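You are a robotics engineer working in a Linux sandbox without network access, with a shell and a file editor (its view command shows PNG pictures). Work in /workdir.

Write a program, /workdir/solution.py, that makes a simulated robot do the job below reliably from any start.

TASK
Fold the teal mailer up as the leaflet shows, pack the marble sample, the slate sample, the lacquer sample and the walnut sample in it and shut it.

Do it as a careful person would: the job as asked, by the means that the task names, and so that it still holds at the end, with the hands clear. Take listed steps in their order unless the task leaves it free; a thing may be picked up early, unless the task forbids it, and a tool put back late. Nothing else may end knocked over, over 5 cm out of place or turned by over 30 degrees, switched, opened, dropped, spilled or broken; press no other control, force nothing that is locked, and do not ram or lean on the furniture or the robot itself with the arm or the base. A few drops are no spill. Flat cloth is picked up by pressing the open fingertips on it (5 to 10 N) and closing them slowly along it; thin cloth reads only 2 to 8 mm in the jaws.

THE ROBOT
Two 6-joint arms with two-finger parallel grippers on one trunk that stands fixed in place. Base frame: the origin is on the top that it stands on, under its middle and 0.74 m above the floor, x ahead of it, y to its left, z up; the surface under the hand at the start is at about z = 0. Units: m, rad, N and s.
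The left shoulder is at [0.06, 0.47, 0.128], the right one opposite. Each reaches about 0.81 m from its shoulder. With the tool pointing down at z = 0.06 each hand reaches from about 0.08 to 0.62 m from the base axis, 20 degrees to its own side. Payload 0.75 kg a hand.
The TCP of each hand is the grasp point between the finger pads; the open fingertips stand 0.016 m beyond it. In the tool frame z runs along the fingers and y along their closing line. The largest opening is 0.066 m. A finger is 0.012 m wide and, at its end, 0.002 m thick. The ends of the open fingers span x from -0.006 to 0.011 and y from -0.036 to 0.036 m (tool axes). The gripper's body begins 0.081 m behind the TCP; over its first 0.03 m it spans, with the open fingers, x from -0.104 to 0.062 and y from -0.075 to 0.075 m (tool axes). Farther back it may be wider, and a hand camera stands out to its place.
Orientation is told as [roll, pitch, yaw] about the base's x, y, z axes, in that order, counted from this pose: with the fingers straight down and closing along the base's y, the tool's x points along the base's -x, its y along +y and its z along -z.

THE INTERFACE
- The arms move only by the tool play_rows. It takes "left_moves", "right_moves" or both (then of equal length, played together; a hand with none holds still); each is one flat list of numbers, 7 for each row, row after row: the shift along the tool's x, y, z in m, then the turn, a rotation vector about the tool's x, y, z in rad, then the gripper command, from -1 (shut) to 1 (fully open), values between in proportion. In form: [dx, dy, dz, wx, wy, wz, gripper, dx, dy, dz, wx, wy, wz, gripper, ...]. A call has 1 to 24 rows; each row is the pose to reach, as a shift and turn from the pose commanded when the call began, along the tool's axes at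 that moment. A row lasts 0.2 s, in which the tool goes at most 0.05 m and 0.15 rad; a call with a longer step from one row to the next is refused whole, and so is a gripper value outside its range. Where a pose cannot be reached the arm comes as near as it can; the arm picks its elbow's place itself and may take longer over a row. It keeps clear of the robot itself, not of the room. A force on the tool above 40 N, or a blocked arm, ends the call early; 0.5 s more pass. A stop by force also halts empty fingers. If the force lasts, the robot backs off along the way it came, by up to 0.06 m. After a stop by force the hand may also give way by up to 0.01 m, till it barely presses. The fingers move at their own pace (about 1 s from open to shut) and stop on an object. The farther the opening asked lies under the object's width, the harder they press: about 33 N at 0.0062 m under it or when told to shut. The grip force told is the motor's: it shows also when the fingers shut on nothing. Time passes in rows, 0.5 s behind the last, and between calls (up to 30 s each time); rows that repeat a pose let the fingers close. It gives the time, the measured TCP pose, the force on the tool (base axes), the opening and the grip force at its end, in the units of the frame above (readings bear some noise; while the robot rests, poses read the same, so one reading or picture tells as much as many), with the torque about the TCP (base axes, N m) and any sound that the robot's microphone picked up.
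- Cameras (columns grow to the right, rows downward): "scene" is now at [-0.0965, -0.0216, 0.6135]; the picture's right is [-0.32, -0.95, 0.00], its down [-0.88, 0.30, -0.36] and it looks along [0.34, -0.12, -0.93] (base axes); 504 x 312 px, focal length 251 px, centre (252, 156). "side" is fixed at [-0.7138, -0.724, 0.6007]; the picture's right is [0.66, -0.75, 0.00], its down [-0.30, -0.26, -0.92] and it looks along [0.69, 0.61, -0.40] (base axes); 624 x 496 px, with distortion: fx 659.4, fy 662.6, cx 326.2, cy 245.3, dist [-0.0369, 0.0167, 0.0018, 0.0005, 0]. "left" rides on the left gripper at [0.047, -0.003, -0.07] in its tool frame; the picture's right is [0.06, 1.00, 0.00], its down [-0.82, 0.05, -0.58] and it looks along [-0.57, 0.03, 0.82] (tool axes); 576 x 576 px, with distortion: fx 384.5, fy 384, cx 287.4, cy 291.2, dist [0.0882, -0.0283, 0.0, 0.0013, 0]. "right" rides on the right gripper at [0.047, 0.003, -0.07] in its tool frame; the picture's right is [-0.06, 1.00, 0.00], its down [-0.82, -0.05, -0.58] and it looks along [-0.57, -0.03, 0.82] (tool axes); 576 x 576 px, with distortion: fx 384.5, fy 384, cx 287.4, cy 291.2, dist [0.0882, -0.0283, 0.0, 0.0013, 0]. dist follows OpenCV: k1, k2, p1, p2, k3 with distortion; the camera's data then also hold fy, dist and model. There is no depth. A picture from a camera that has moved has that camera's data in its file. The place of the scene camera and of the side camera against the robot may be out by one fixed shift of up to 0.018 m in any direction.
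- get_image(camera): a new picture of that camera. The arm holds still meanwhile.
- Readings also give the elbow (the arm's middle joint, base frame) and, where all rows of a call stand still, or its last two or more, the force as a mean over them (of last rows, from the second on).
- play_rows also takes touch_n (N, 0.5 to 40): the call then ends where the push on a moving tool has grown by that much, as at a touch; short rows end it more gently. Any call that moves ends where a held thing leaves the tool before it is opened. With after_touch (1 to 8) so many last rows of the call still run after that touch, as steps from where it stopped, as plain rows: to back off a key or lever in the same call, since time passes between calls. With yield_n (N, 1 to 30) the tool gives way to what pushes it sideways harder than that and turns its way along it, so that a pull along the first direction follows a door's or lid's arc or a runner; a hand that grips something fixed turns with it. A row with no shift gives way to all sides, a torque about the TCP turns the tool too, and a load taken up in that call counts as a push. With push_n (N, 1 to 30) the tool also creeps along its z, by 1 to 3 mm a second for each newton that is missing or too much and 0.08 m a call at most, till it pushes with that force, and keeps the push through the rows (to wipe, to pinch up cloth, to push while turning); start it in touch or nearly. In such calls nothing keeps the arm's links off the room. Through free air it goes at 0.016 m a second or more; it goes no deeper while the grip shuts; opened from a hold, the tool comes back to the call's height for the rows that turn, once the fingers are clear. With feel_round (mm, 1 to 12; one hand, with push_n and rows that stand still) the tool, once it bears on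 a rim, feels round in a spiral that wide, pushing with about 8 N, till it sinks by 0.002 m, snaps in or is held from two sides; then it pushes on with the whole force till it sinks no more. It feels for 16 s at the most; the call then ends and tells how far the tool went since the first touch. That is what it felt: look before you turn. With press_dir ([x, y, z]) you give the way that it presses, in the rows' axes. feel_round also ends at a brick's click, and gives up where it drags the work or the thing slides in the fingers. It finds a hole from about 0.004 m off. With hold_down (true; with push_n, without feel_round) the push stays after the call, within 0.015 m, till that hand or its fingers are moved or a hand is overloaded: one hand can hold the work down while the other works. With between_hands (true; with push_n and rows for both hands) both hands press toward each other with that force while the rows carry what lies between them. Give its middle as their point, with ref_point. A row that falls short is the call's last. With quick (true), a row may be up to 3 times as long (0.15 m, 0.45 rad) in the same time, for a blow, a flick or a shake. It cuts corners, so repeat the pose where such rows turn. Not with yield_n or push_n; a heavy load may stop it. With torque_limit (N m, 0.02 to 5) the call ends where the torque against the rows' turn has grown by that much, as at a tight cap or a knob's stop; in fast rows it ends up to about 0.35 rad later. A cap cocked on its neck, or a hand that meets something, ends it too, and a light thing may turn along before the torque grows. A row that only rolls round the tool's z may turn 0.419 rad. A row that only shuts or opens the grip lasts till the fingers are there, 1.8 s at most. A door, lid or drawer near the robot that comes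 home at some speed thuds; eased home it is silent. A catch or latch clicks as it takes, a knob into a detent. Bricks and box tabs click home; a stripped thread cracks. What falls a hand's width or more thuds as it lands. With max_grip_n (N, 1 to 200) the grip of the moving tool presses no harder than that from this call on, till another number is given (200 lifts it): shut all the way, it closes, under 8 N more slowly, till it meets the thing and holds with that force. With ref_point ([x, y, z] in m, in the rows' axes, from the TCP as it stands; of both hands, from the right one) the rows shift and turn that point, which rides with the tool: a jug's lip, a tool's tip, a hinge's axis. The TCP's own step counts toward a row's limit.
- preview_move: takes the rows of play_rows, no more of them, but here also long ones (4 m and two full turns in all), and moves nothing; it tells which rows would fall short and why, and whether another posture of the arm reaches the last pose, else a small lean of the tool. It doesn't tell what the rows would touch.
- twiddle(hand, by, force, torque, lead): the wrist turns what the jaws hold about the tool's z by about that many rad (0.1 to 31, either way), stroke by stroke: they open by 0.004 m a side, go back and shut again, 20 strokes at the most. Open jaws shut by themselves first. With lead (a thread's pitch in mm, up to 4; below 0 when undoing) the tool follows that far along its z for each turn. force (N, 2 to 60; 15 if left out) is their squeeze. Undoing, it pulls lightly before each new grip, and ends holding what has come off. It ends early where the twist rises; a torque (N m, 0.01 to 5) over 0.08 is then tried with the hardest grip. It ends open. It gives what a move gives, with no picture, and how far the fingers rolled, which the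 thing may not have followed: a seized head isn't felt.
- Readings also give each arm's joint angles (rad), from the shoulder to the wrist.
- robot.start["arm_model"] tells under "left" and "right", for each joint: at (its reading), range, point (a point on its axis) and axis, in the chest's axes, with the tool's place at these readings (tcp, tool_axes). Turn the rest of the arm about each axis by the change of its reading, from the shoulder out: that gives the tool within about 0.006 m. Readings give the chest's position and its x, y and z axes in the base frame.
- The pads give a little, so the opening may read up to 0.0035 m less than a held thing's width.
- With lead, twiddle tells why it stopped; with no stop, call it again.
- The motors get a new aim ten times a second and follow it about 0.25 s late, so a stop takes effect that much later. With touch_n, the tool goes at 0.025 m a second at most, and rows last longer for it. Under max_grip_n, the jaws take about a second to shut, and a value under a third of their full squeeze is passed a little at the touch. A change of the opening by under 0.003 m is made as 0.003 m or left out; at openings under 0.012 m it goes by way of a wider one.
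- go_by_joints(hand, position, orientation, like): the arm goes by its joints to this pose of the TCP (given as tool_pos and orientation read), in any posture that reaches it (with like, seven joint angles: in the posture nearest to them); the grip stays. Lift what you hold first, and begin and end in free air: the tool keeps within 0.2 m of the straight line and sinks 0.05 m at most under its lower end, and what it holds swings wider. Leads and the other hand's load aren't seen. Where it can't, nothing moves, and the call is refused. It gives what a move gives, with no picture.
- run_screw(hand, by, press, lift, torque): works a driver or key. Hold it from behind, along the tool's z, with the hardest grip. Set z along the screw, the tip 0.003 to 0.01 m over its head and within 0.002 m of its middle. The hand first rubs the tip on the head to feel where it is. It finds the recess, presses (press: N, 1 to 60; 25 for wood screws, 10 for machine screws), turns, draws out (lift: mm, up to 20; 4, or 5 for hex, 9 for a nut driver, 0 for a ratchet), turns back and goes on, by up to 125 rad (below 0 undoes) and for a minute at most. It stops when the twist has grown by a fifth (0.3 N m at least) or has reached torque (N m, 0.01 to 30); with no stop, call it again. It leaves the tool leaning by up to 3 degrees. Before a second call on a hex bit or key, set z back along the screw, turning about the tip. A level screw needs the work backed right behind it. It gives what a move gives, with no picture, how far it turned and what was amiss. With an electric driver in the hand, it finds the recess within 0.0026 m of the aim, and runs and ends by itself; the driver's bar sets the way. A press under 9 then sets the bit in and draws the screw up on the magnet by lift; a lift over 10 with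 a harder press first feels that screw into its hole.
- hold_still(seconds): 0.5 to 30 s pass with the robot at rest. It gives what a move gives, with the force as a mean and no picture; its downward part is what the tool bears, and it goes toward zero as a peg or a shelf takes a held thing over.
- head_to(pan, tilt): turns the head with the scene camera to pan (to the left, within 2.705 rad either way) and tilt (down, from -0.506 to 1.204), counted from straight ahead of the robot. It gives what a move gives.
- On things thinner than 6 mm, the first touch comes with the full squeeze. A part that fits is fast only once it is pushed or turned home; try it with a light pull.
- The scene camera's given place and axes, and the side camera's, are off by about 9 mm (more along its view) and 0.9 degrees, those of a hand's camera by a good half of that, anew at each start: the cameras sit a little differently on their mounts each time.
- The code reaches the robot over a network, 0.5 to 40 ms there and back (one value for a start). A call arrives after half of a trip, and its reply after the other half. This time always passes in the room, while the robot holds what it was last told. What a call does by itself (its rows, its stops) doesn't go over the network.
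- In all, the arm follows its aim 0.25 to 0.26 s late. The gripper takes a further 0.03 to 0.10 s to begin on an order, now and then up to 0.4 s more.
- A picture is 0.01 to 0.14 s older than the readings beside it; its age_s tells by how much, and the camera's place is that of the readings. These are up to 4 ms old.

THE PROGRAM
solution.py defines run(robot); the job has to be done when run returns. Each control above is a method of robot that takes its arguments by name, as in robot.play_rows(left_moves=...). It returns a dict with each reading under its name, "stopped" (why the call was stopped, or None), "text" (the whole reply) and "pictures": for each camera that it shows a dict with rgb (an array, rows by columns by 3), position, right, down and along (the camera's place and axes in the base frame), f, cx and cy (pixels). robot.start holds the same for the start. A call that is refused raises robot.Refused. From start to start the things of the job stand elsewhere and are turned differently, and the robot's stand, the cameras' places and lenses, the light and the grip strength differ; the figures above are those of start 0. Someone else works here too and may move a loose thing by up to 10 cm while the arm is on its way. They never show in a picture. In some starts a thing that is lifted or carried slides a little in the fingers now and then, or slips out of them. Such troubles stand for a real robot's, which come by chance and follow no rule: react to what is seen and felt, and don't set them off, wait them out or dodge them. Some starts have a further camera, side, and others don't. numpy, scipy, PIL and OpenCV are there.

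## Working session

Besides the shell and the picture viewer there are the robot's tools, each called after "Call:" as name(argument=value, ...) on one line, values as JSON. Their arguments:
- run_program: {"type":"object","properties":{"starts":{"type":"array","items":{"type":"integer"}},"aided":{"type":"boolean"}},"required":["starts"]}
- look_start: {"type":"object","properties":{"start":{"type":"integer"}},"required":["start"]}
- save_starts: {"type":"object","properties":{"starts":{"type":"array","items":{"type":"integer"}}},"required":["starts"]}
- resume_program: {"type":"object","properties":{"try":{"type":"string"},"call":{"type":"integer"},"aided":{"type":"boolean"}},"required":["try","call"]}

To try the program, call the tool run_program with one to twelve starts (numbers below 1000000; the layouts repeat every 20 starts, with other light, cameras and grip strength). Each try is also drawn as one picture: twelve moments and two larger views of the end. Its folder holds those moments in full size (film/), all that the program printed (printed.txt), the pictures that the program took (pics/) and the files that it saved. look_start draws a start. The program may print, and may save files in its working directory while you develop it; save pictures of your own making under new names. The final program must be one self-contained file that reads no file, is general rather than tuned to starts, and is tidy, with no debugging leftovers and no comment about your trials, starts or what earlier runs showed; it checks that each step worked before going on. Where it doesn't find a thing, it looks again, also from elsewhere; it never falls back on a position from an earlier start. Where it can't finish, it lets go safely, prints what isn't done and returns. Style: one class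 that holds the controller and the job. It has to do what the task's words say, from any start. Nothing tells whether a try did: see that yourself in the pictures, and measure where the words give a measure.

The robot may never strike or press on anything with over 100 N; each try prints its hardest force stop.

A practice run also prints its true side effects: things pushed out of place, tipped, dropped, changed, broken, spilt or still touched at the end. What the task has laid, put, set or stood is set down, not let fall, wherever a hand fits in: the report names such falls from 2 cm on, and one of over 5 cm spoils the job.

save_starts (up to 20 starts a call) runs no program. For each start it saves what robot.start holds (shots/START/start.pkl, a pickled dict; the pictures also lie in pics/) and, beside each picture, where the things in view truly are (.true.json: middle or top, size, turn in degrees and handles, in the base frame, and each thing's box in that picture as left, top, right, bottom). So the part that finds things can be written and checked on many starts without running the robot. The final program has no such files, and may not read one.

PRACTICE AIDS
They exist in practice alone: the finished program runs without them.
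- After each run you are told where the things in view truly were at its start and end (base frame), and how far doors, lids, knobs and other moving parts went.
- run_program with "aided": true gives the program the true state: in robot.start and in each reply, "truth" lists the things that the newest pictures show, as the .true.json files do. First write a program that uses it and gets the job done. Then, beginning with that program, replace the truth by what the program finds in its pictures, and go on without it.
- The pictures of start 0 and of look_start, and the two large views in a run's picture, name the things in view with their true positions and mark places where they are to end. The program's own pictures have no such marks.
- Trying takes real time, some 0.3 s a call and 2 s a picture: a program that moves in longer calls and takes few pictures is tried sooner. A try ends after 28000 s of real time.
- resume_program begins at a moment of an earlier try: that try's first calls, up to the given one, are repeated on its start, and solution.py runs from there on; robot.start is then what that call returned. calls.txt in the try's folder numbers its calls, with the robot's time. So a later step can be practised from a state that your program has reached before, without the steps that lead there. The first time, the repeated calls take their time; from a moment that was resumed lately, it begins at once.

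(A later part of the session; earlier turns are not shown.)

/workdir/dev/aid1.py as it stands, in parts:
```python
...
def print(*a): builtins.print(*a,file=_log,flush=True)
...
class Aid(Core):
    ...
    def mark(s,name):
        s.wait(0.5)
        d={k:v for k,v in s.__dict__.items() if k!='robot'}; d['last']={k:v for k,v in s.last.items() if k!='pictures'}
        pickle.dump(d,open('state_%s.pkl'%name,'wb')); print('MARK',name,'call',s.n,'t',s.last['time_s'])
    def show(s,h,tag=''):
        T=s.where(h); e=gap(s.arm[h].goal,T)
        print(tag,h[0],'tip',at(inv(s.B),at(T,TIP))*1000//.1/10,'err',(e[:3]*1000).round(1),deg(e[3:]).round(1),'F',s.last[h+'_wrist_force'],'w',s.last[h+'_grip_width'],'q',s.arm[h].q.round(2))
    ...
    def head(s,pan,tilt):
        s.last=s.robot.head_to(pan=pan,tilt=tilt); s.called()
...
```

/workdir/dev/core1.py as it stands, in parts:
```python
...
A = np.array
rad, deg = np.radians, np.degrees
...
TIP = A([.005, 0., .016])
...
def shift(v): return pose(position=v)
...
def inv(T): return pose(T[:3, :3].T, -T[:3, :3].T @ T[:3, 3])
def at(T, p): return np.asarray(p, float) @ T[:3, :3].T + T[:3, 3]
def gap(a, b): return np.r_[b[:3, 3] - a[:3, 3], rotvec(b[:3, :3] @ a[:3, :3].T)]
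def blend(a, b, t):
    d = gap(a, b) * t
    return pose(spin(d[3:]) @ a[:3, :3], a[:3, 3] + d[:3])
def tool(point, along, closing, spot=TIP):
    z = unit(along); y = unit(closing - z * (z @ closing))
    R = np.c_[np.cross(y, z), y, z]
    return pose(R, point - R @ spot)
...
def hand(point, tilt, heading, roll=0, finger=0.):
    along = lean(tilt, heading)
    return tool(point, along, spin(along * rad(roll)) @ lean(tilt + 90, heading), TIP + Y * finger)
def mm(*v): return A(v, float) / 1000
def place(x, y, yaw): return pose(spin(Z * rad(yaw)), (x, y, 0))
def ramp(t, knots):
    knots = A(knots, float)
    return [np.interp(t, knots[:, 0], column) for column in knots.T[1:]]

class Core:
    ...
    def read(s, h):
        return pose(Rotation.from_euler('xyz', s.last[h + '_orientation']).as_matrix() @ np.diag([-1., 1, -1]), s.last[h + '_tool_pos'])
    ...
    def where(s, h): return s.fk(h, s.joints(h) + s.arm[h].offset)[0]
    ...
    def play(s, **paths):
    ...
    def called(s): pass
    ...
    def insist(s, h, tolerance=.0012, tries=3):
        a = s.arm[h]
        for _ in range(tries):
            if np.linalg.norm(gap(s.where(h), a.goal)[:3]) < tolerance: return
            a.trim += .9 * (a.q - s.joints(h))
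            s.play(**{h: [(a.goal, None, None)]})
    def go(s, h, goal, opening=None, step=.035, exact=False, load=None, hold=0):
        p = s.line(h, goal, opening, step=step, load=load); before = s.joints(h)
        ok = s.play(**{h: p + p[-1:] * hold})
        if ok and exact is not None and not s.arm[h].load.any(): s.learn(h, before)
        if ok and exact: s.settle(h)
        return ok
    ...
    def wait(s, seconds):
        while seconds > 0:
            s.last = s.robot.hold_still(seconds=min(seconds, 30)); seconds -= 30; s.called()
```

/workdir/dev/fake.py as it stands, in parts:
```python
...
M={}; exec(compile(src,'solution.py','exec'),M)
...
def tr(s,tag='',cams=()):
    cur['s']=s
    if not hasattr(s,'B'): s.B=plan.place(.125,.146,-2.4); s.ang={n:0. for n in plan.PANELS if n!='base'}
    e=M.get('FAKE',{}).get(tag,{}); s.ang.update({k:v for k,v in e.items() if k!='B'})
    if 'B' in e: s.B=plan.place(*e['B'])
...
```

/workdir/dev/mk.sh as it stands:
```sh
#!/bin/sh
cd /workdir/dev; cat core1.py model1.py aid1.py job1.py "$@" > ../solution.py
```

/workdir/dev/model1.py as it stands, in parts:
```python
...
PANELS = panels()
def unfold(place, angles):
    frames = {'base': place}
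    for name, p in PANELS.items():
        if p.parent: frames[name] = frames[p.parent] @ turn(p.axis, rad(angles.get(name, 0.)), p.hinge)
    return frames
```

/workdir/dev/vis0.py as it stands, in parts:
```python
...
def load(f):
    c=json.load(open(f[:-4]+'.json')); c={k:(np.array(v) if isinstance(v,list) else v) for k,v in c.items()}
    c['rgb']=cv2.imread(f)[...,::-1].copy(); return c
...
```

View /workdir/start0/pics/000_scene.png

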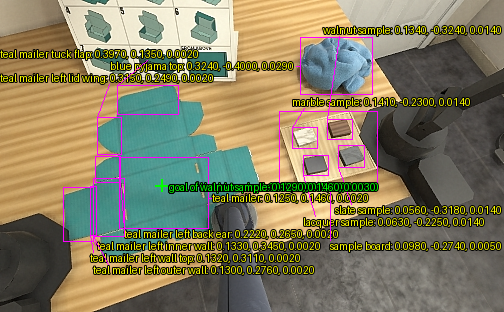

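View /workdir/start0/pics/000_side.png

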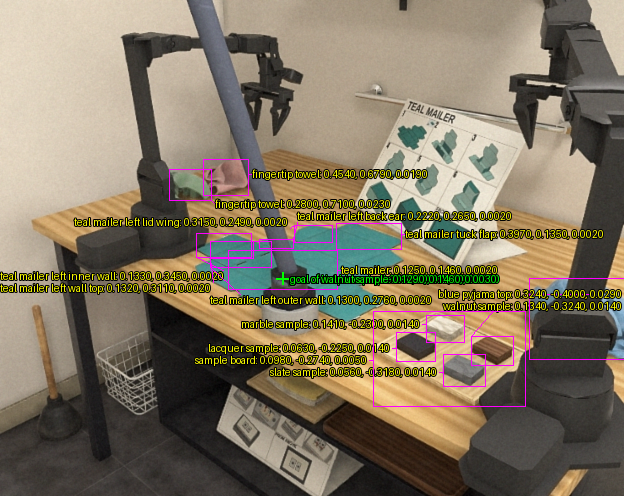

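```bash
cd /workdir/dev; cat plan.py fake.py; ls ../runs; ls ../pics | head -80; ls ../start0
```

```text
import pickle,numpy as np,cv2
from scipy.spatial import ConvexHull
exec(open('/workdir/dev/core1.py').read()+open('/workdir/dev/model1.py').read())
np.set_printoptions(precision=2,suppress=True,linewidth=200)
class _R: start=pickle.load(open('/workdir/shots/0/start.pkl','rb'))
C=Core(_R)
def box(x,y,z): return A([[a,b,c] for a in x for b in y for c in z])
def hand_parts(w):
    P={}
    for k,n in((1,'f+'),(-1,'f-')):
        P[n]=np.r_[box((-.001,.011),(k*w/2,k*(w/2+.002)),(.016,)),box((-.026,.030),(k*(w/2+.002),k*(w/2+.024)),(-.046,)),box((-.02,.02),(k*(w/2+.003),k*(w/2+.022)),(-.069,))]
    P['rail']=box((-.02,.02),(-.075,.075),(-.092,-.069))
    P['cube']=box((.02,.06),(-.011,.011),(-.085,-.06))
    P['body']=box((-.035,.035),(-.035,.035),(-.225,-.089))
    P['d405']=np.r_[box((-.125,-.06),(-.03,.03),(-.145,-.1)),box((-.104,),(-.03,.03),(-.083,)),box((-.03,),(-.02,.02),(-.13,-.11))]
    return P
_H={}
def hulls(w):
    w=round(w,3)
    if w not in _H:
        _H[w]={}
        for n,p in hand_parts(w).items():
            h=ConvexHull(p); e=np.unique(h.equations.round(5),axis=0)
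            E={tuple(sorted((s[i],s[j]))) for s in h.simplices for i,j in((0,1),(1,2),(0,2))}
            pts=np.concatenate([np.linspace(p[a],p[b],2+int(np.linalg.norm(p[a]-p[b])/.02)) for a,b in E])
            _H[w][n]=(e,pts,p,h.simplices)
    return _H[w]
def cloud(outline):
    o=(outline*1000).astype(np.float32); g=np.mgrid[o[:,0].min():o[:,0].max():7,o[:,1].min():o[:,1].max():7].reshape(2,-1).T
    g=A([p for p in g if cv2.pointPolygonTest(o,(float(p[0]),float(p[1])),False)>0]).reshape(-1,2)
    e=np.concatenate([np.linspace(a,b,2+int(np.linalg.norm(a-b)/4)) for a,b in zip(o,np.roll(o,1,0))])
    g=np.r_[g,e]/1000; return np.c_[g,np.full(len(g),.0015)]
CLOUD={n:cloud(p.outline) for n,p in PANELS.items()}
def segd(P,a,b):
    t=np.clip((P-a)@(b-a)/((b-a)@(b-a)),0,1); return np.linalg.norm(P-a-t[:,None]*(b-a),axis=1)
def env(P,keep=0):
    d={'mast':segd(P,A([0,0,0.]),A([-.10,0,.6])).min()-.03-keep,'foot':np.maximum(np.hypot(P[:,0],P[:,1])-.05,P[:,2]-.06).min(),
       'leaf':np.maximum(np.maximum((.39+.35*P[:,2]-P[:,0])*.94,P[:,2]-.27),np.maximum(P[:,1]-.46,-.2-P[:,1])).min()}
    for y in(.47,-.47):
        r=np.hypot(P[:,0]-.06,P[:,1]-y); d['base%d'%np.sign(y)]=np.minimum(np.maximum(r-.11,P[:,2]-.03),np.maximum(r-.075,P[:,2]-.16)).min()
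    return d
def check(B,ang,hands,skip=(),seeds={}):
    """hands: {h:(T,w)}; returns list of (clearance mm, what), joints"""
    F=unfold(B,ang); out=[]; W={}; Q={}
    cl={n:at(F[n],c) for n,c in CLOUD.items()}
    for h,(T,w) in hands.items():
        H=hulls(w); Ti=inv(T); loc={n:at(Ti,c) for n,c in cl.items()}
        seed=seeds.get(h)
        if seed is None:
            sh=C.arm[h].point[0]; best=None
            az=np.arctan2(*(at(T,-.2*Z)-sh)[1::-1])*C.arm[h].axis[0][2]
            for r in(-2,0,2):
                q,e=C.ik(h,T,A([az,.2,1.9,0,1.,r])); k=e*1e3+abs(q[3])+(q[4]<0)*.5
                if best is None or k<best[0]: best=k,q
            seed=best[1]
        q,e=C.ik(h,T,seed); Q[h]=q
        if e>.001: out.append((-e*1000,h[0]+':ik'))
        lim=np.minimum(q-C.arm[h].range[:,0],C.arm[h].range[:,1]-q); out.append((lim.min()*100,h[0]+':lim%d'%lim.argmin()))
        out.append(((2.7-q[2])*100,h[0]+':fold')); out.append(((.606-np.linalg.norm(at(T,-.2*Z)-C.arm[h].point[1]))*1000,h[0]+':reach'))
        W[h]=np.concatenate([at(T,v[1]) for v in H.values()])
        for pn,(e,pts,_,_) in H.items():
            P=at(T,pts)
            if pn[0]=='f': P=P[pts[:,2]<.002]
            out.append((P[:,2].min()*1000,f'{h[0]}:{pn}/table'))
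            for n,L in loc.items():
                if pn[0]=='f':
                    if (h,n) in skip or n=='base': continue
                    L=L[np.linalg.norm(L-TIP,axis=1)>.008]
                out.append((((L@e[:,:3].T+e[:,3]).max(1).min()-.0015)*1000,f'{h[0]}:{pn}/{n}'))
        out+=[(v*1000,f'{h[0]}/{n}') for n,v in env(W[h],.035).items()]
        a=C.arm[h]; T2=np.eye(4)
        for i in range(2): T2=T2@turn(a.axis[i],q[i]-a.zero[i],a.point[i])
        el=at(T2,a.point[2]); wr=at(T,-.2*Z); W[h+'arm']=(el,wr); arm=np.linspace(el,wr,12)
        out+=[(v*1000-35,f'{h[0]}arm/{n}') for n,v in env(arm,.025).items() if n!='base%d'%SIDE[h]]
        out+=[(segd(c,el,wr).min()*1000-35,f'{h[0]}arm/{n}') for n,c in cl.items() if n in('lid','tuck flap') or 'wing' in n]
        out.append((segd(W[h],a.point[1],el).min()*1000-35,h[0]+'/upper'))
    if len(hands)==2:
        for h,o in(HANDS,HANDS[::-1]):
            L=at(inv(hands[h][0]),W[o])
            out+=[((L@e[:,:3].T+e[:,3]).max(1).min()*1000-15,f'{h[0]}:{pn}/hand') for pn,(e,*_) in hulls(hands[h][1]).items()]
            out.append((segd(W[o],*W[h+'arm']).min()*1000-50,h[0]+'arm/hand'))
    return sorted(out),Q
def boxenv(B,ang):
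    F=unfold(B,ang); o=[]
    for n,c in CLOUD.items():
        P=at(F[n],c)
        o+=[(v*1000,f'{n}/{k}') for k,v in env(P).items() if k=='leaf' or P[:,2].max()>.008]
    return sorted(o)
def fmt(o,n=4): return ' '.join('%s=%.0f'%(w,d) for d,w in o[:n])
def place(x,y,yaw): return pose(spin(Z*rad(yaw)),(x,y,0))
def draw(B,ang,hands,views=((200,35),(270,10),(180,89))):
    F=unfold(B,ang); polys=[]
    for n,p in PANELS.items(): polys.append((at(F[n],np.c_[p.outline,0*p.outline[:,0]+.0015]),(150,150,20)))
    for h,(T,w) in hands.items():
        for pn,(e,pts,p,S) in hulls(w).items(): polys+=[(at(T,p[s]),(70,70,200) if h=='left' else (70,160,70)) for s in S]
    ims=[]
    for az,el in views:
        d=-A([np.cos(rad(el))*np.cos(rad(az)),np.cos(rad(el))*np.sin(rad(az)),np.sin(rad(el))]); r=unit(np.cross(d,Z)); dn=np.cross(d,r); c=B[:3,3]+Z*.08
        im=np.full((330,400,3),255,np.uint8)
        for P,col in sorted(polys,key=lambda x:-(x[0].mean(0)@d)+(x[0][:,2].max()<.004)*-1):
            n=np.cross(P[1]-P[0],P[2]-P[0]); k=.6+.4*abs(n@unit([.3,.5,.8]))/(np.linalg.norm(n)+1e-12)
            px=(np.c_[(P-c)@r,(P-c)@dn]*620+[200,165]).astype(np.int32); cv2.fillPoly(im,[px],[int(v*k) for v in col])
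            if len(P)>3: cv2.polylines(im,[px],True,(0,0,0))
        ims.append(im)
    return np.hstack(ims)
def grab(p,tilt,heading,roll=0,spot=TIP):
    """roll 0: closing line in the tilt plane with +y up; 90: camera cube below"""
    z=lean(tilt,heading); up=lean(tilt+90,heading); T=tool(A(p)/1000,z,up,spot); return turn(z,rad(roll),A(p)/1000)@T
def on(name,ang,u,v,z=0): return at(unfold(np.eye(4),ang)[name],A([u,v,1.5+z])/1000)*1000
def run(tag,B,steps,skip=(),n=3):
    print(tag); seeds={}
    for label,ang,hands in steps:
        o,Q=check(B,ang,{h:(B@T,w) for h,(T,w) in hands.items()},skip=skip,seeds=seeds); seeds=Q
        print('  ',label,*[h[0]+str(q.round(1)) for h,q in Q.items()],fmt(o,n),'|',fmt(boxenv(B,ang),1))
def score(B,steps,skip,cap=30):
    seeds={}; tot=0; worst=(999,'')
    for label,ang,hands in steps:
        o,Q=check(B,ang,{h:(B@T,w) for h,(T,w) in hands.items()},skip=skip,seeds=seeds)
        o=[x for x in o if not(x[1][2:4] in('f+','f-') and x[1].endswith('table'))]
        for h,q in Q.items():
            o.append(((abs(q[4])-.2)*150,h[0]+':sing'))
            if h in seeds: o.append(((1.6-abs(q-seeds[h]).max())*50,h[0]+':jump'))
        seeds=Q; o.sort(); worst=min(worst,(o[0][0],o[0][1]+'@'+str(label))); tot+=sum(np.exp(-np.clip(d,-60,99)/8) for d,w in o[:6])
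    return np.log(tot),worst
def search(f,x0s,sig,lo,hi,n=150,rs=0):
    g=np.random.default_rng(rs); res=[]
    c=sorted([(f(A(x,float)),i,A(x,float)) for i,x in enumerate(x0s)])[:2]
    for best,_,x in c:
        k=1.
        for i in range(n):
            y=np.clip(x+g.normal(size=len(x))*sig*k*(g.random(len(x))<.6),lo,hi); r=f(y)
            if r[0]<best[0]: best,x,k=r,y,min(1.5,k*1.3)
            else: k=max(.2,k*.95)
        res.append((round(best[0],2),x.round(0).tolist(),round(best[1][0]),best[1][1]))
    return res
import pickle,numpy as np,sys,os
sys.path.insert(0,'/workdir/dev')
from scipy.spatial.transform import Rotation
import plan
os.makedirs('/tmp/fk',exist_ok=True); src=open('/workdir/solution.py').read(); os.chdir('/tmp/fk')
M={}; exec(compile(src,'solution.py','exec'),M)
J=M['Job']; cur={}
def tr(s,tag='',cams=()):
    cur['s']=s
    if not hasattr(s,'B'): s.B=plan.place(.125,.146,-2.4); s.ang={n:0. for n in plan.PANELS if n!='base'}
    e=M.get('FAKE',{}).get(tag,{}); s.ang.update({k:v for k,v in e.items() if k!='B'})
    if 'B' in e: s.B=plan.place(*e['B'])
J.tr=tr; J.show=lambda *a,**k:None
class Fake:
    class Refused(Exception): pass
    def __init__(s):
        s.start=pickle.load(open('/workdir/shots/0/start.pkl','rb'))
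        s.c=M['Core'](s); s.st=dict(s.start); s.st['text']='time_s: 0'; s.T={h:s.c.read(h) for h in M['HANDS']}; s.q={h:s.c.joints(h) for h in M['HANDS']}; s.w={h:.066 for h in s.T}; s.ready=False
    def head_to(s,**k): return dict(s.st)
    def hold_still(s,seconds): s.st['time_s']+=seconds; return dict(s.st)
    def play_rows(s,**k):
        f=sys._getframe(1); j=f.f_locals['s']; names=[]
        while f and f.f_code.co_name!='run': names.append('%s:%d'%(f.f_code.co_name,f.f_lineno) if f.f_back.f_code.co_name=='run' else f.f_code.co_name); f=f.f_back
        if not s.ready and 'prev' in cur: s.T=cur['prev']; s.q={h:s.c.ik(h,s.T[h],cur['q'][h])[0] for h in s.T}
        s.ready=True
        T0=dict(s.T); R={h:np.reshape(k[h+'_moves'],(-1,7)) for h in s.T if h+'_moves' in k}; worst={}
        for i in range(len(next(iter(R.values())))):
            for h in R:
                r=R[h][i]; s.T[h]=T0[h]@M['pose'](M['spin'](r[3:6]),r[:3]); s.q[h],e=s.c.ik(h,s.T[h],s.q[h]); s.w[h]=(r[6]+1)*.033
                if e>.003: worst['fakeik']=-e*1000
            if i%2==0 and ('travel' in names or 'swing' in names or os.environ.get('ALL')):
                H={h:(s.c.fk(h,s.q[h]+j.arm[h].offset-j.arm[h].lead*1)[0] if hasattr(j.arm[h],'lead') else s.T[h],s.w[h]) for h in s.T}
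                for d,w in plan.check(j.B,j.ang,H,seeds=s.q)[0]:
                    if w[0] in ''.join(h[0] for h in R) or 'hand' in w: worst[w]=min(worst.get(w,99),d)
        bad=sorted((d,w) for w,d in worst.items() if d<6)
        if bad: M['print']('CLEAR',f.f_lineno,'<'.join(names[1:]),plan.fmt(bad,4))
        for h in R:
            q=s.q[h]-j.arm[h].lead*(1 if j.arm[h].load.any() else .9); T=s.c.fk(h,q)[0]
            s.st[h+'_tool_pos']=list(T[:3,3]); s.st[h+'_orientation']=Rotation.from_matrix(T[:3,:3]@np.diag([-1.,1,-1])).as_euler('xyz')
            s.st[h+'_joint angles']=np.insert(q,2,0); s.st[h+"_wrist_force"]=[0,0,0]; s.st[h+"_grip_width"]=max(s.w[h],.0018)
        s.st['time_s']+=.5+.2*len(R[h])
        return dict(s.st)
init=J.__init__
def init2(s,robot,resume=None):
    init(s,robot,resume); s.robot=robot
    if resume:
        cur['prev']={h:s.arm[h].aim for h in s.arm}; cur['q']={h:s.arm[h].q for h in s.arm}; robot.st.update(s.last)
J.__init__=init2
F=Fake(); M['run'](F); print(open('log.txt').read(),'time',F.st['time_s'])
002_start0
003_start0
004_start0
005_start0
006_start0
007_start0
008_start0
009_start0
010_start0
011_start0
012_start0
013_start0
013_start9
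014_start0
015_start0
016_start0
016_start9
017_start0
018_start0
019_start0
020_start0
021_start0
022_start0
023_start0
024_start0
025_start0
hand3.png
lay.png
trk.png
pics
```

```bash
cd /workdir/dev; python3 - <<'E'
import json,glob,numpy as np
for k in range(20):
    T={}
    for f in glob.glob(f'/workdir/shots/{k}/pics/*.true.json'):
        d=json.load(open(f))
        for t in (d if isinstance(d,list) else d.get('things',d.get('truth',[]))): T[t['name']]=t
    if k==0: print(list(T)); print([T[n] for n in T if 'leaf' in n or n=='sample board'])
    g=lambda n:[T[m] for m in T if n in m]
    l=g('leaf'); b=g('sample board'); m=T.get('teal mailer')
    print(k,m and (m['centre'][:2],round(m['yaw']+90)),l and (l[0]['centre'],l[0].get('yaw')),b and (b[0]['centre'][:2],b[0].get('yaw')))
E
cat lay.py | head -40
```

```text
['teal mailer', 'marble sample', 'teal mailer inside', 'slate sample', 'lacquer sample', 'walnut sample', 'fingertip towel', 'teal mailer left lid wing', 'blue pyjama top', 'teal mailer left back ear', 'teal mailer left inner wall', 'teal mailer left wall top', 'sample board', 'teal mailer left outer wall', 'teal mailer tuck flap']
[{'name': 'sample board', 'centre': [0.098, -0.274, 0.005], 'size': [0.17, 0.2, 0.009], 'yaw': 176.0, 'tilt': 0, 'foot_top_z': [0.0, 0.009]}]
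0 ([0.125, 0.146], -2) [] ([0.098, -0.274], 176.0)
1 ([0.065, 0.177], 5) ([0.532, 0.238, 0.133], -100.0) ([0.083, -0.159], -95.0)
2 ([0.103, 0.174], -13) ([0.534, 0.164, 0.133], -83.0) ([0.224, -0.167], -176.0)
3 ([0.12, 0.161], -16) ([0.522, 0.028, 0.133], -106.0) []
4 ([0.047, 0.176], -23) ([0.471, 0.101, 0.133], -85.0) ([0.183, -0.16], 171.0)
5 ([0.035, 0.182], 18) ([0.544, 0.041, 0.133], -90.0) ([0.195, -0.172], 6.0)
6 ([0.119, 0.174], -28) ([0.524, 0.154, 0.133], -90.0) []
7 ([0.047, 0.174], -17) ([0.551, 0.221, 0.133], -96.0) ([0.094, -0.163], -82.0)
8 ([0.07, 0.159], 0) ([0.525, 0.18, 0.133], -98.0) []
9 ([0.108, 0.172], 11) ([0.55, 0.104, 0.133], -99.0) []
10 ([0.126, 0.152], -13) ([0.538, 0.097, 0.133], -89.0) []
11 ([0.132, 0.177], -16) ([0.557, 0.12, 0.133], -100.0) ([0.119, -0.262], -23.0)
12 ([0.109, 0.161], 2) ([0.52, 0.201, 0.133], -96.0) []
13 ([0.139, 0.148], -16) ([0.558, 0.026, 0.133], -86.0) []
14 ([0.101, 0.172], -2) ([0.539, 0.18, 0.133], -85.0) ([0.107, -0.227], -154.0)
15 ([0.112, 0.177], -27) ([0.533, 0.171, 0.133], -74.0) []
16 ([0.149, 0.155], -12) ([0.557, 0.135, 0.133], -79.0) ([0.072, -0.288], -6.0)
17 ([0.041, 0.184], -19) ([0.544, 0.195, 0.133], -73.0) ([0.066, -0.25], 126.0)
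18 ([0.113, 0.184], 13) ([0.552, 0.213, 0.133], -89.0) ([0.209, -0.181], 102.0)
19 ([0.13, 0.177], 33) ([0.53, 0.095, 0.133], -107.0) []
import json,glob,numpy as np,cv2
exec(open('core1.py').read()+open('model1.py').read())
tiles=[]
for k in range(20):
    T={}
    for f in glob.glob(f'../shots/{k}/pics/*.true.json')+glob.glob(f'../shots/{k}/*.true.json'):
        j=json.load(open(f)); j=j if isinstance(j,list) else j.get('things',j)
        for t in j: T[t['name']+(str(t['centre']) if 'towel' in t['name'] else '')]=t
    im=np.full((300,380,3),255,np.uint8); px=lambda P:np.c_[190+(0.1-np.atleast_2d(P)[:,1])*320,240-np.atleast_2d(P)[:,0]*320].astype(np.int32)
    m=T['teal mailer']; B=pose(spin(Z*rad(m['yaw']+90)),m['centre'])
    for n,p in PANELS.items(): cv2.fillPoly(im,[px(at(B,np.c_[p.outline,0*p.outline[:,0]]))],(160,160,0))
    o=[]
    for n,t in T.items():
        if 'teal' in n or 'size' not in t or 'centre' not in t: continue
        a,b=t['size'][:2]; C=at(pose(spin(Z*rad(t.get('yaw',0))),t['centre']),A([[a,b,0],[-a,b,0],[-a,-b,0],[a,-b,0]])/2)
        cv2.polylines(im,[px(C)],True,(0,0,200) if 'leaf' in n else (0,0,0))
        if 'leaf' in n: o.append('leaf xmin %.3f y %.2f..%.2f'%(C[:,0].min(),C[:,1].min(),C[:,1].max()))
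        if 'board' in n: o.append('board ymax %.3f x %.2f..%.2f'%(C[:,1].max(),C[:,0].min(),C[:,0].max()))
    for c,r in(((0,0),.045),((.06,.47),.11),((.06,-.47),.11)): cv2.circle(im,tuple(px(A(c))[0].tolist()),int(r*320),(90,90,90),1)
    cv2.putText(im,str(k),(5,20),0,.6,(0,0,0),2); tiles.append(im); print(k,m['centre'][:2],m['yaw']+90,*sorted(o))
cv2.imwrite('../pics/lay.png',np.vstack([np.hstack(tiles[i:i+5]) for i in range(0,20,5)]))
```

View /workdir/pics/lay.png

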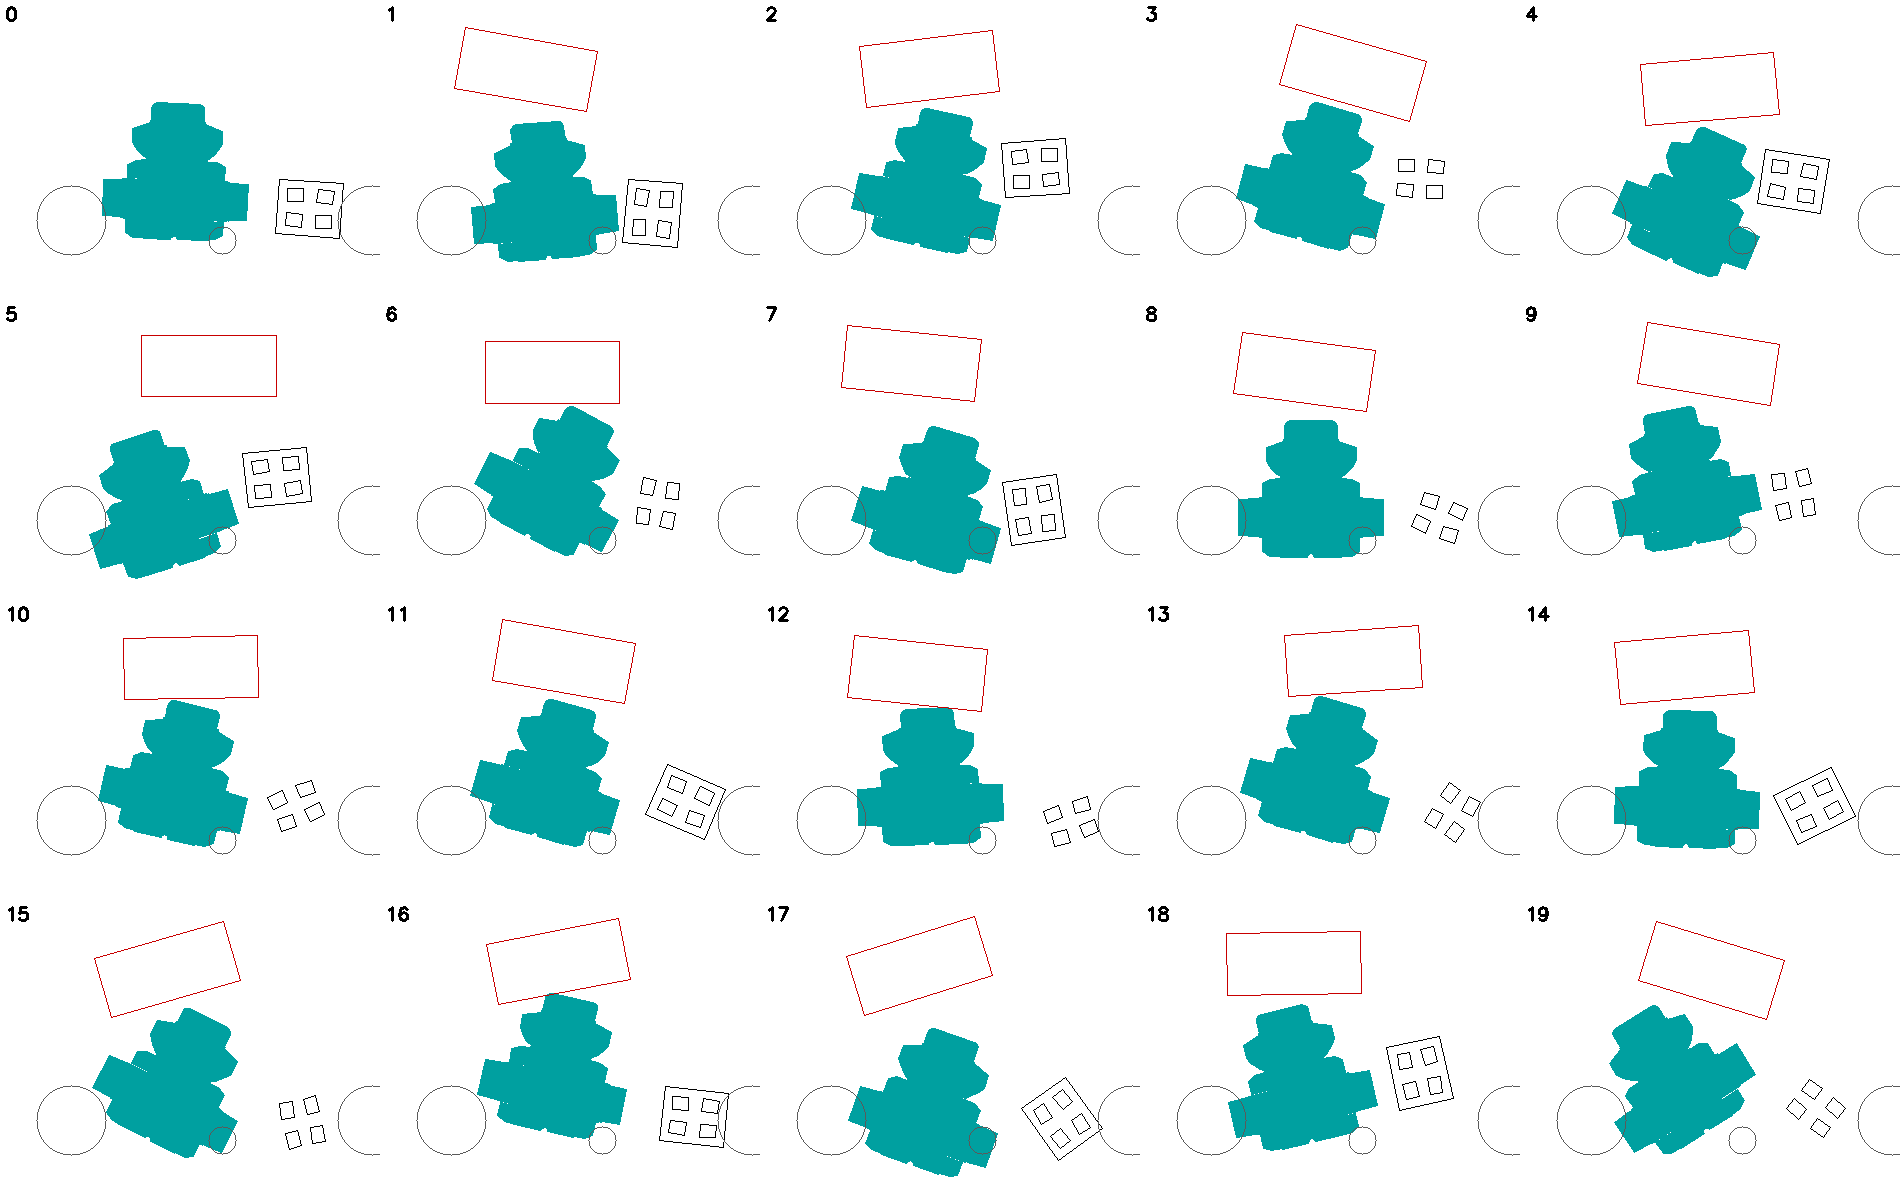

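```bash
cd /workdir/dev; cat > job2.py <<'E'
CREASE = 2.4
WIDE = .06
def touching(point, normal, tilt, heading, roll, opening=0.):
    T = hand(point, tilt, heading, roll); n = -T[:3, :3].T @ normal
    return T @ shift(-A([.006 * np.tanh(3 * n[0]), (opening / 2 + .002) * np.tanh(3 * n[1]), 0]))
class Job(Aid):
    def look(s, tag='', cams=('scene',)): s.tr(tag, cams)
    def travel(s, h, goal, opening=0., rise=.07, back=.03):
        a = s.arm[h]
        s.go(h, shift(Z * rise) @ a.goal, load=(0, 0, 0), exact=None)
        s.swing(h, shift(Z * rise) @ goal @ shift(-Z * back), opening)
    def bear(s, h, goal, force):
        s.go(h, shift(Z * .012) @ goal, exact=True)
        s.go(h, shift(-Z * .001) @ goal, step=.005, load=(0, 0, -6))
        z = s.where(h)[2, 3] - goal[2, 3]
        load = 6
        while True:
            load = min(force, load + 6, load + (31 - np.linalg.norm(s.last[h + '_wrist_force'])) / 1.5)
            s.go(h, shift(Z * z) @ goal, load=(0, 0, -load))
            if load >= force or np.linalg.norm(s.last[h + '_wrist_force']) > 27: break
        s.show(h, 'bear %.0f z %.1f' % (load, z * 1000))
        return z
    def hold(s, h, u, v, tilt, heading, force=15, roll=-90, opening=WIDE, travel=True, **way):
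        goal = s.B @ touching(mm(u, v, 3), Z, tilt, heading, roll, opening)
        if travel: s.travel(h, goal, opening, **way)
        s.bear(h, goal, force)
    def slide(s, h, target, force=10, tries=3):
        a = s.arm[h]; before = a.load.copy()
        for _ in range(tries):
            d = gap(s.B, target)
            if np.linalg.norm(d[:2]) < .008 and abs(d[5]) < .05: break
            G = inv(s.B) @ s.where(h); n = 2 + int(max(np.linalg.norm(d[:3]) / .009, abs(d[5]) / .04))
            G = shift(Z * (a.goal[2, 3] - s.where(h)[2, 3])) @ G
            way = at(target @ G, TIP) - at(s.B @ G, TIP); way /= max(np.linalg.norm(way), .01)
            s.play(**{h: [(blend(s.B, target, k / n) @ G, None, force * (.5 * way - Z)) for k in range(1, n + 1)] + [(target @ G, None, -force * Z)]})
            s.show(h, 'slid'); s.look('slid')
        s.go(h, a.goal, load=before)
    def pry(s, h, name, edge, tilt, heading, roll, push, top, travel=True):
        p = PANELS[name]; inward = np.cross(p.axis, Z); radius = (p.hinge - edge) @ inward
        finger = -.001 * np.cos(rad(roll)); R = s.B[:3, :3]
        P = lambda point: s.B @ hand(point, tilt, heading, roll, finger)
        start = P(edge - inward * .014)
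        if travel: s.travel(h, start)
        z = s.bear(h, start, 5)
        s.go(h, P(edge + Z * z), step=.005, load=R @ (push * inward - 5 * Z)); s.show(h, 'slid')
        rows = []
        for t in rad(np.arange(0, top + 1, 2.)):
            out, up = -inward * np.cos(t) + Z * np.sin(t), inward * np.sin(t) + Z * np.cos(t)
            rows.append((P(edge + Z * z + (inward + out) * radius), None, R @ (-push * out + .2 * push * up * min(1, 3 * t))))
        s.play(**{h: rows}); s.show(h, 'pried'); s.look('pried', ('scene', h))
        s.go(h, shift(R @ (-inward * .025 + Z * .02)) @ s.arm[h].goal, load=(0, 0, 0))
        return z
    def ear_grip(s, B, wall, ear, slant, finger=0.):
        F = unfold(B, {'back wall': wall, 'right back ear': ear})['right back ear']
        return F @ tool(mm(101, -122, 1.5), A([-np.sin(rad(slant)), np.cos(rad(slant)), 0]), Z, TIP + Y * finger)
    def raise_back_wall(s):
        s.go('left', s.arm['left'].goal, load=(0, 0, -15))
        s.pry('right', 'right back ear', mm(92, -152, 0), 35, 100, 0, 5, 56); s.look('off', ('scene', 'right'))
        if s.ang['right back ear'] < 10: return
        w = .05; P = lambda v: s.B @ hand(mm(101, v, 5), 40, 108, 0, -w / 2 - .001)
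        s.go('right', P(-170), w, exact=True); s.go('right', P(-128), step=.008)
        s.go('right', s.ear_grip(s.B, 0, 52, 15, -w / 2 - .002), step=.008)
        s.play(right=[(s.ear_grip(s.B, 0, 52, 15, -k * (w / 2 + .002)), w * k, None) for k in (.85, .7, .55, .4, .25, .1, 0, 0, 0)]); s.show('right', 'grip')
        way = [(0, 52, 15), (25, 55, 24), (50, 50, 34), (75, 37, 43), (102, 20, 47)]
        holder = inv(s.B) @ s.arm['left'].goal
        def swing(angles, start, end, pushing):
            left, right = [], []
            for t, k in angles:
                B = blend(start, end, k); normal = B[:3, :3] @ A([-np.sin(rad(t)), 0, np.cos(rad(t))])
                left.append((B @ holder, None, (6 * (0 < k < 1) * pushing, 0, -12)))
                right.append((s.ear_grip(B, t, *ramp(t, way)), None, normal * min(t / 5, 3 + t / 30) * pushing))
            s.play(left=left, right=right)
        end = place(.18, .19, 0)
        swing([(t, np.clip((t - 40) / 55, 0, 1)) for t in np.linspace(0, 102, 26)], s.B, end, 1); s.show('right', 'turned'); s.show('left')
        s.wait(7); s.look('turned', ('scene', 'right'))
        swing([(102 - 42 * k, k) for k in np.linspace(0, 1, 10)], end, end, 0); s.show('right', 'back'); s.look('back')
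        s.go('right', s.arm['right'].goal, .03, hold=2); s.go('right', s.arm['right'].goal @ shift(-Z * .045)); s.go('right', shift(-Y * .06) @ s.arm['right'].goal, 0); s.look('released', ('scene', 'right'))
    def pusher(s, name, spot, knots, angle):
        F = unfold(np.eye(4), {**s.ang, name: angle})[name]
        local = at(F, mm(*spot, 0)); local[2] = max(local[2], .006)
        return s.B @ touching(local, -F[:3, 2], *ramp(angle, knots))
    def crease(s, h, name, spot, knots, start, target, top):
        p = PANELS[name]; radius = abs((p.hinge - mm(*spot, 0)) @ np.cross(p.axis, Z)); length = np.ptp(p.outline @ p.axis[:2])
        for attempt in range(3):
            rest = s.ang[name]
            def row(t, bend):
                normal = unfold(s.B, {**s.ang, name: t})[name][:3, 2]
                return s.pusher(name, spot, knots, t), None, normal * CREASE * length * rad(np.clip(bend, 0, .42 * t + 5)) / radius
            s.play(**{h: [row(t, t - rest) for t in np.linspace(start, top, 2 + int((top - start) / 6))]}); s.show(h, 'swept')
            s.insist(h); s.wait(5); s.insist(h); s.wait(4); s.show(h, 'dwelt'); s.look('at %.0f' % top, ('scene', h))
            start = .63 * top - 22
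            s.play(**{h: [row(t, t - start - 18) for t in np.linspace(top, start, 10)]}); s.look('rest ' + name, ('scene', h))
            if s.ang[name] > target - 3: return
            top += (target - s.ang[name]) / .63
    def back_wall(s):
        s.slide('left', place(.11, .2, -22))
        s.hold('left', -108, 0, 44, 5, rise=.02, back=0); s.look('held')
        knots = [(58, 68, 155, 180), (90, 60, 155, 170), (146, 40, 155, 150)]; spot = (113, -20); start = s.ang['back wall']
        goal = s.pusher('back wall', spot, knots, start); R = s.B[:3, :3]
        s.swing('right', shift(R @ mm(30, -170, 60)) @ goal, 0)
        for d in (mm(30, -100, 10), mm(30, 0, 10), mm(6, 0, 3)): s.go('right', shift(R @ d) @ goal)
        s.crease('right', 'back wall', spot, knots, start, 83, 138)
        s.go('right', shift(R @ mm(20, -170, 40)) @ s.arm['right'].goal)
E
cat > exp26.py <<'E'
def run(robot):
    s=Job(robot); s.head(0.5,1.2); s.look('start')
    s.hold('left',-15,-10,42,-10,force=10,rise=.05)
    s.slide('left',place(.08,.2,0))
    s.raise_back_wall(); s.mark('raised')
    if s.ang['back wall']<40: return
    s.back_wall(); s.mark('back')
FAKE={'slid':[{'B':(.08,.2,0)},{'B':(.11,.2,-22)}],'off':{'right back ear':22},'released':{'B':(.18,.19,0),'back wall':59},'rest back wall':{'back wall':86,'right back ear':-8},'front off':{'front wall':17},'rest front wall':{'front wall':86}}
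E
sed -i 's/job1.py/job2.py/' mk.sh
python3 - <<'E'
s=open('fake.py').read()
s=s.replace("e=M.get('FAKE',{}).get(tag,{}); ","e=M.get('FAKE',{}).get(tag,{}); e=e.pop(0) if isinstance(e,list) else e; ")
open('fake.py','w').write(s)
E
./mk.sh exp26.py; ALL=1 python3 fake.py | cut -c1-200 | head -70
```

```text
CLEAR 345 slide:273 l:f-/front wall=-2 l:f+/front wall=-2 l:f-/table=6
CLEAR 346 go<pry<raise_back_wall:296 r:f+/right back ear=0 r:f-/right back ear=0
CLEAR 346 pry<raise_back_wall:296 r:f+/right back ear=4 r:f-/right back ear=4
CLEAR 346 go<raise_back_wall:299 r:f-/right back ear=-1
CLEAR 346 go<raise_back_wall:300 r:f-/right back ear=-4
CLEAR 346 swing<raise_back_wall:312 l:f+/back wall=1 l:f-/back wall=2
CLEAR 346 swing<raise_back_wall:312 l:f+/back wall=-1 l:f-/back wall=1
CLEAR 346 swing<raise_back_wall:314 l:f+/back wall=-1 l:f-/back wall=1
MARK raised call 30 t 53.2
CLEAR 348 slide<back_wall:334 l:f+/front wall=-2 l:f-/front wall=-2
CLEAR 348 go<bear<hold<back_wall:335 l:f+/front wall=-1 l:f-/front wall=0
CLEAR 348 go<bear<hold<back_wall:335 l:f+/front wall=-1 l:f-/front wall=0
CLEAR 348 go<bear<hold<back_wall:335 l:f+/front wall=-1 l:f-/front wall=0
CLEAR 348 go<back_wall:339 r:rail/tuck flap=2 r:rail/lid=2
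CLEAR 348 go<back_wall:339 r:rail/lid=-8 r:rail/tuck flap=-0 r:d405/right lid wing=1 r:f-/back wall=3
CLEAR 348 crease<back_wall:340 r:body/tuck flap=-36 r:body/lid=-35 rarm/tuck flap=-29 r:d405/right lid wing=-26
CLEAR 348 crease<back_wall:340 r:body/tuck flap=-35 r:body/lid=-35 r:body/right lid wing=-26 rarm/tuck flap=-21
MARK back call 49 t 88.50000000000001
 time 88.50000000000001
```

Call:
run_program(starts=[0], aided=true)

```text
start 0: the program ran to its end; ended at 39 s after 35 calls; force stops 0; side effects: mailer is still touched; picture: runs/026_start0/film.png
truly, at the start (base frame, m): teal mailer middle [0.125, 0.146, 0.002], turned -92.0 degrees; marble sample middle [0.141, -0.23, 0.014], turned 179.0 degrees; teal mailer inside top [0.129, 0.146, 0.003], turned -92.0 degrees; slate sample middle [0.056, -0.318, 0.014], turned 179.0 degrees; lacquer sample middle [0.063, -0.225, 0.014], turned 173.0 degrees; walnut sample middle [0.134, -0.324, 0.014], turned 173.0 degrees; fingertip towel middle [0.454, 0.679, 0.019], its own corners [[0.475, 0.755, 0.003], [0.546, 0.674, 0.003], [0.334, 0.617, 0.003], [0.465, 0.736, 0.029]], 33% lying open; teal mailer left lid wing middle [0.315, 0.249, 0.002], turned to 0.0 degrees (shut 90.0, open 0.0); blue pyjama top middle [0.324, -0.4, 0.029], its own corners (two of the hem, then the upper outer ends) [[0.372, -0.42, 0.002], [0.306, -0.414, 0.001], [0.238, -0.42, 0.001], [0.389, -0.362, 0.001]], the middle of its top edge [0.269, -0.385, 0.022], 20% lying open; fingertip towel middle [0.28, 0.71, 0.023], its own corners [[0.336, 0.695, 0.003], [0.292, 0.608, 0.003], [0.227, 0.621, 0.003], [0.358, 0.745, 0.003]], 27% lying open; teal mailer left back ear middle [0.222, 0.265, 0.002],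 turned to 0.0 degrees (shut 90.0, open 0.0); teal mailer left inner wall middle [0.133, 0.345, 0.002], turned to 0.0 degrees (shut 90.0, open 0.0); teal mailer left wall top middle [0.132, 0.311, 0.002], turned to 0.0 degrees (shut 90.0, open 0.0); sample board middle [0.098, -0.274, 0.005], turned 176.0 degrees; teal mailer left outer wall middle [0.13, 0.276, 0.002], turned to 0.0 degrees (shut 90.0, open 0.0); teal mailer tuck flap middle [0.397, 0.135, 0.002], turned to -0.0 degrees (shut 90.0, open 0.0)
truly, at the end (base frame, m): teal mailer middle [0.081, 0.195, 0.002], turned -94.0 degrees; marble sample middle [0.141, -0.23, 0.014], turned 179.0 degrees; teal mailer inside top [0.085, 0.195, 0.003], turned -94.0 degrees; slate sample middle [0.056, -0.318, 0.014], turned 179.0 degrees; lacquer sample middle [0.063, -0.225, 0.014], turned 173.0 degrees; walnut sample middle [0.134, -0.324, 0.014], turned 173.0 degrees; teal mailer front wall middle [-0.011, 0.201, 0.002], turned to 0.4 degrees (shut 90.0, open 0.0); teal mailer right back ear middle [0.166, 0.067, 0.002], turned to 0.8 degrees (shut 90.0, open 0.0); teal mailer back wall middle [0.174, 0.189, 0.002], turned to 0.0 degrees (shut 90.0, open 0.0); teal mailer right wall top middle [0.071, 0.031, 0.002], turned to -0.1 degrees (shut 90.0, open 0.0); teal mailer right outer wall middle [0.074, 0.065, 0.002], turned to 0.2 degrees (shut 90.0, open 0.0); teal mailer left outer wall middle [0.089, 0.325, 0.002], turned to 0.8 degrees (shut 90.0, open 0.0); teal mailer right inner wall middle [0.069, -0.004, 0.002], turned to -0.1 degrees (shut 90.0, open 0.0); teal mailer right lid wing middle [0.26, 0.073, 0.002], turned to 0.5 degrees (shut 90.0, open 0.0); teal mailer left front ear middle [-0.003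, 0.323, 0.002], turned to 0.2 degrees (shut 90.0, open 0.0); teal mailer right front ear middle [-0.018, 0.079, 0.002], turned to 0.0 degrees (shut 90.0, open 0.0)
truly, parts that move: teal mailer left lid wing turns from 90 (shut) to 0 (open) degrees: 0 at the start, 0 to 0 on the way, 0 at the end; teal mailer left back ear turns from 90 (shut) to 0 (open) degrees: 0 at the start, 0 to 0.3 on the way, 0.3 at the end; teal mailer left inner wall turns from 90 (shut) to 0 (open) degrees: 0 at the start, 0 to 0 on the way, 0 at the end; teal mailer left wall top turns from 90 (shut) to 0 (open) degrees: 0 at the start, -0.1 to 0 on the way, -0 at the end; teal mailer left outer wall turns from 90 (shut) to 0 (open) degrees: 0 at the start, 0 to 0.8 on the way, 0.8 at the end; teal mailer tuck flap turns from 90 (shut) to 0 (open) degrees: -0 at the start, -0 to -0 on the way, -0 at the end; teal mailer front wall turns from 90 (shut) to 0 (open) degrees: 0 at the start, 0 to 0.4 on the way, 0.4 at the end; teal mailer back wall turns from 90 (shut) to 0 (open) degrees: -0 at the start, -0 to -0 on the way, 0 at the end
```

```bash
cd /workdir/runs/026_start0; cut -c1-220 log.txt; ls . pics film | head -60
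```

```text
TR start t 1.6 [0.125, 0.146, 0.002] -2.4 tilt 0 {}
bear 10 z -1.7 l tip [-12.3  -9.7   4.9] err [-1.3  1.1 -0.1] [-0.1  0.5  0.4] F [-4.1, 3.4, 24.6] w 0.0603 q [ 1.83  0.24  2.23 -0.92  0.97  2.27]
slid l tip [-56.1  38.7   5.2] err [ 3.1 -3.   0.2] [-0.3  0.6  0.1] F [2.0, -7.2, 14.2] w 0.0594 q [ 2.03  0.18  2.34 -0.79  1.05  2.42]
TR slid t 15.2 [0.091, 0.182, 0.002] -4.4 tilt 0 {}
slid l tip [-29.   16.8   5.5] err [ 3.2 -2.3  0.5] [-0.2  0.3 -0. ] F [3.5, -2.2, 15.2] w 0.0597 q [ 2.06  0.17  2.33 -0.72  1.09  2.47]
TR slid t 16.8 [0.083, 0.192, 0.002] -4.6 tilt 0 {'lowa': 0.8}
slid l tip [-21.2  10.3   5.2] err [ 3.4 -3.5  0.2] [ 0.2 -0.1 -0.5] F [4.8, -0.3, 20.9] w 0.0594 q [ 2.05  0.19  2.31 -0.68  1.12  2.5 ]
TR slid t 18.3 [0.082, 0.193, 0.002] -4.5 tilt 0 {'lowa': 0.8}
bear 5 z -2.0 r tip [  91.2 -169.5   -1.5] err [-0.9 -4.1 -0. ] [-0.4  0.3  0.2] F [-3.7, -8.3, 10.8] w 0.0 q [1.26 0.39 1.95 0.8  0.31 0.5 ]
slid r tip [  96.9 -151.1   -1.8] err [ 4.9 -0.4 -0.3] [ 0.  -0.3 -1.1] F [-1.4, -13.7, 8.3] w 0.0 q [1.27 0.42 1.89 0.74 0.32 0.57]
pried r tip [  90.9 -124.6   42.2] err [-0.8  1.6 -3.5] [-0.1  0.  -0.3] F [-1.6, -5.9, 0.7] w 0.0 q [1.28 0.39 1.74 0.5  0.47 0.84]
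TR pried t 36.8 [0.082, 0.195, 0.002] -3.6 tilt 0 {'rbe': 0.8, 'lowa': 0.8}
TR off t 37.6 [0.081, 0.195, 0.002] -3.6 tilt 0 {'rbe': 0.8, 'lowa': 0.8}
MARK raised call 35 t 38.6
.:
calls.txt
film
film.png
log.txt
pics
printed.txt
solution.py
state_raised.pkl

film:
00_0s.png
01_2s.png
02_8s.png
03_15s.png
04_15s.png
05_17s.png
06_24s.png
07_29s.png
08_35s.png
09_37s.png
10_38s.png
11_39s.png

pics:
000_left.json
000_left.png
000_right.json
000_right.png
000_scene.json
000_scene.png
000_side.json
000_side.png
002_scene.json
002_scene.png
014_scene.json
014_scene.png
016_scene.json
016_scene.png
018_scene.json
018_scene.png
035_scene.json
035_scene.png
036_right.json
036_right.png
038_scene.json
038_scene.png
039_right.json
039_right.png
```

```bash
cd /workdir/dev; cat > exp27.py <<'E'
def trial(s,h,name,edge,tilt,heading,w,push,down,top=14,out=.012):
    p=PANELS[name]; inward=np.cross(p.axis,Z); radius=(p.hinge-edge)@inward; R=s.B[:3,:3]; B=s.B
    P=lambda point: B@hand(point,tilt,heading,0,-w/2-.001)
    start=P(edge-inward*out)
    s.go(h,shift(Z*.012)@start,w,load=(0,0,0),exact=True)
    s.go(h,shift(-Z*.001)@start,step=.005,load=(0,0,-6)); z=s.where(h)[2,3]-start[2,3]
    tip=lambda: (at(inv(B)@s.where(h),TIP-Y*(w/2+.001))-edge)*1000//.1/10
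    s.go(h,P(edge+Z*z),step=.005,load=R@(push*inward-down*Z),hold=1); a=tip()
    rows=[]
    for t in rad(np.arange(0,top+1,2.)):
        o,up=-inward*np.cos(t)+Z*np.sin(t),inward*np.sin(t)+Z*np.cos(t)
        rows.append((P(edge+Z*z+(inward+o)*radius),None,R@(-push*o+.2*push*up*min(1,3*t))))
    s.play(**{h:rows}); b=tip()
    r=s.robot.get_image(camera=h); s.called(); T={t['name']:t for t in r['truth']}
    print('tilt',tilt,'w',w,'push',push,'down',down,'z %.1f'%(z*1000),a,b,'->',T.get('teal mailer '+name,{}).get('now'),T.get('teal mailer',{}).get('centre'))
    s.go(h,shift(R@(-inward*.02))@s.arm[h].goal,load=(0,0,0),exact=None)
def run(robot):
    s=Job(robot,('026_start0','raised')); s.look()
    e=mm(92,-152,0)
    for tilt,w,push,down in((35,0,5,5),(44,0,5,5),(35,.04,5,5),(44,.04,5,5),(50,.06,5,5),(25,.04,5,5),(35,.04,3,2),(35,.04,8,5),(50,.06,9,7),(35,0,8,5)):
        trial(s,'right','right back ear',e,tilt,100,w,push,down)
        if push>5: s.look()
E
./mk.sh exp27.py
```

```text
(no output)
```

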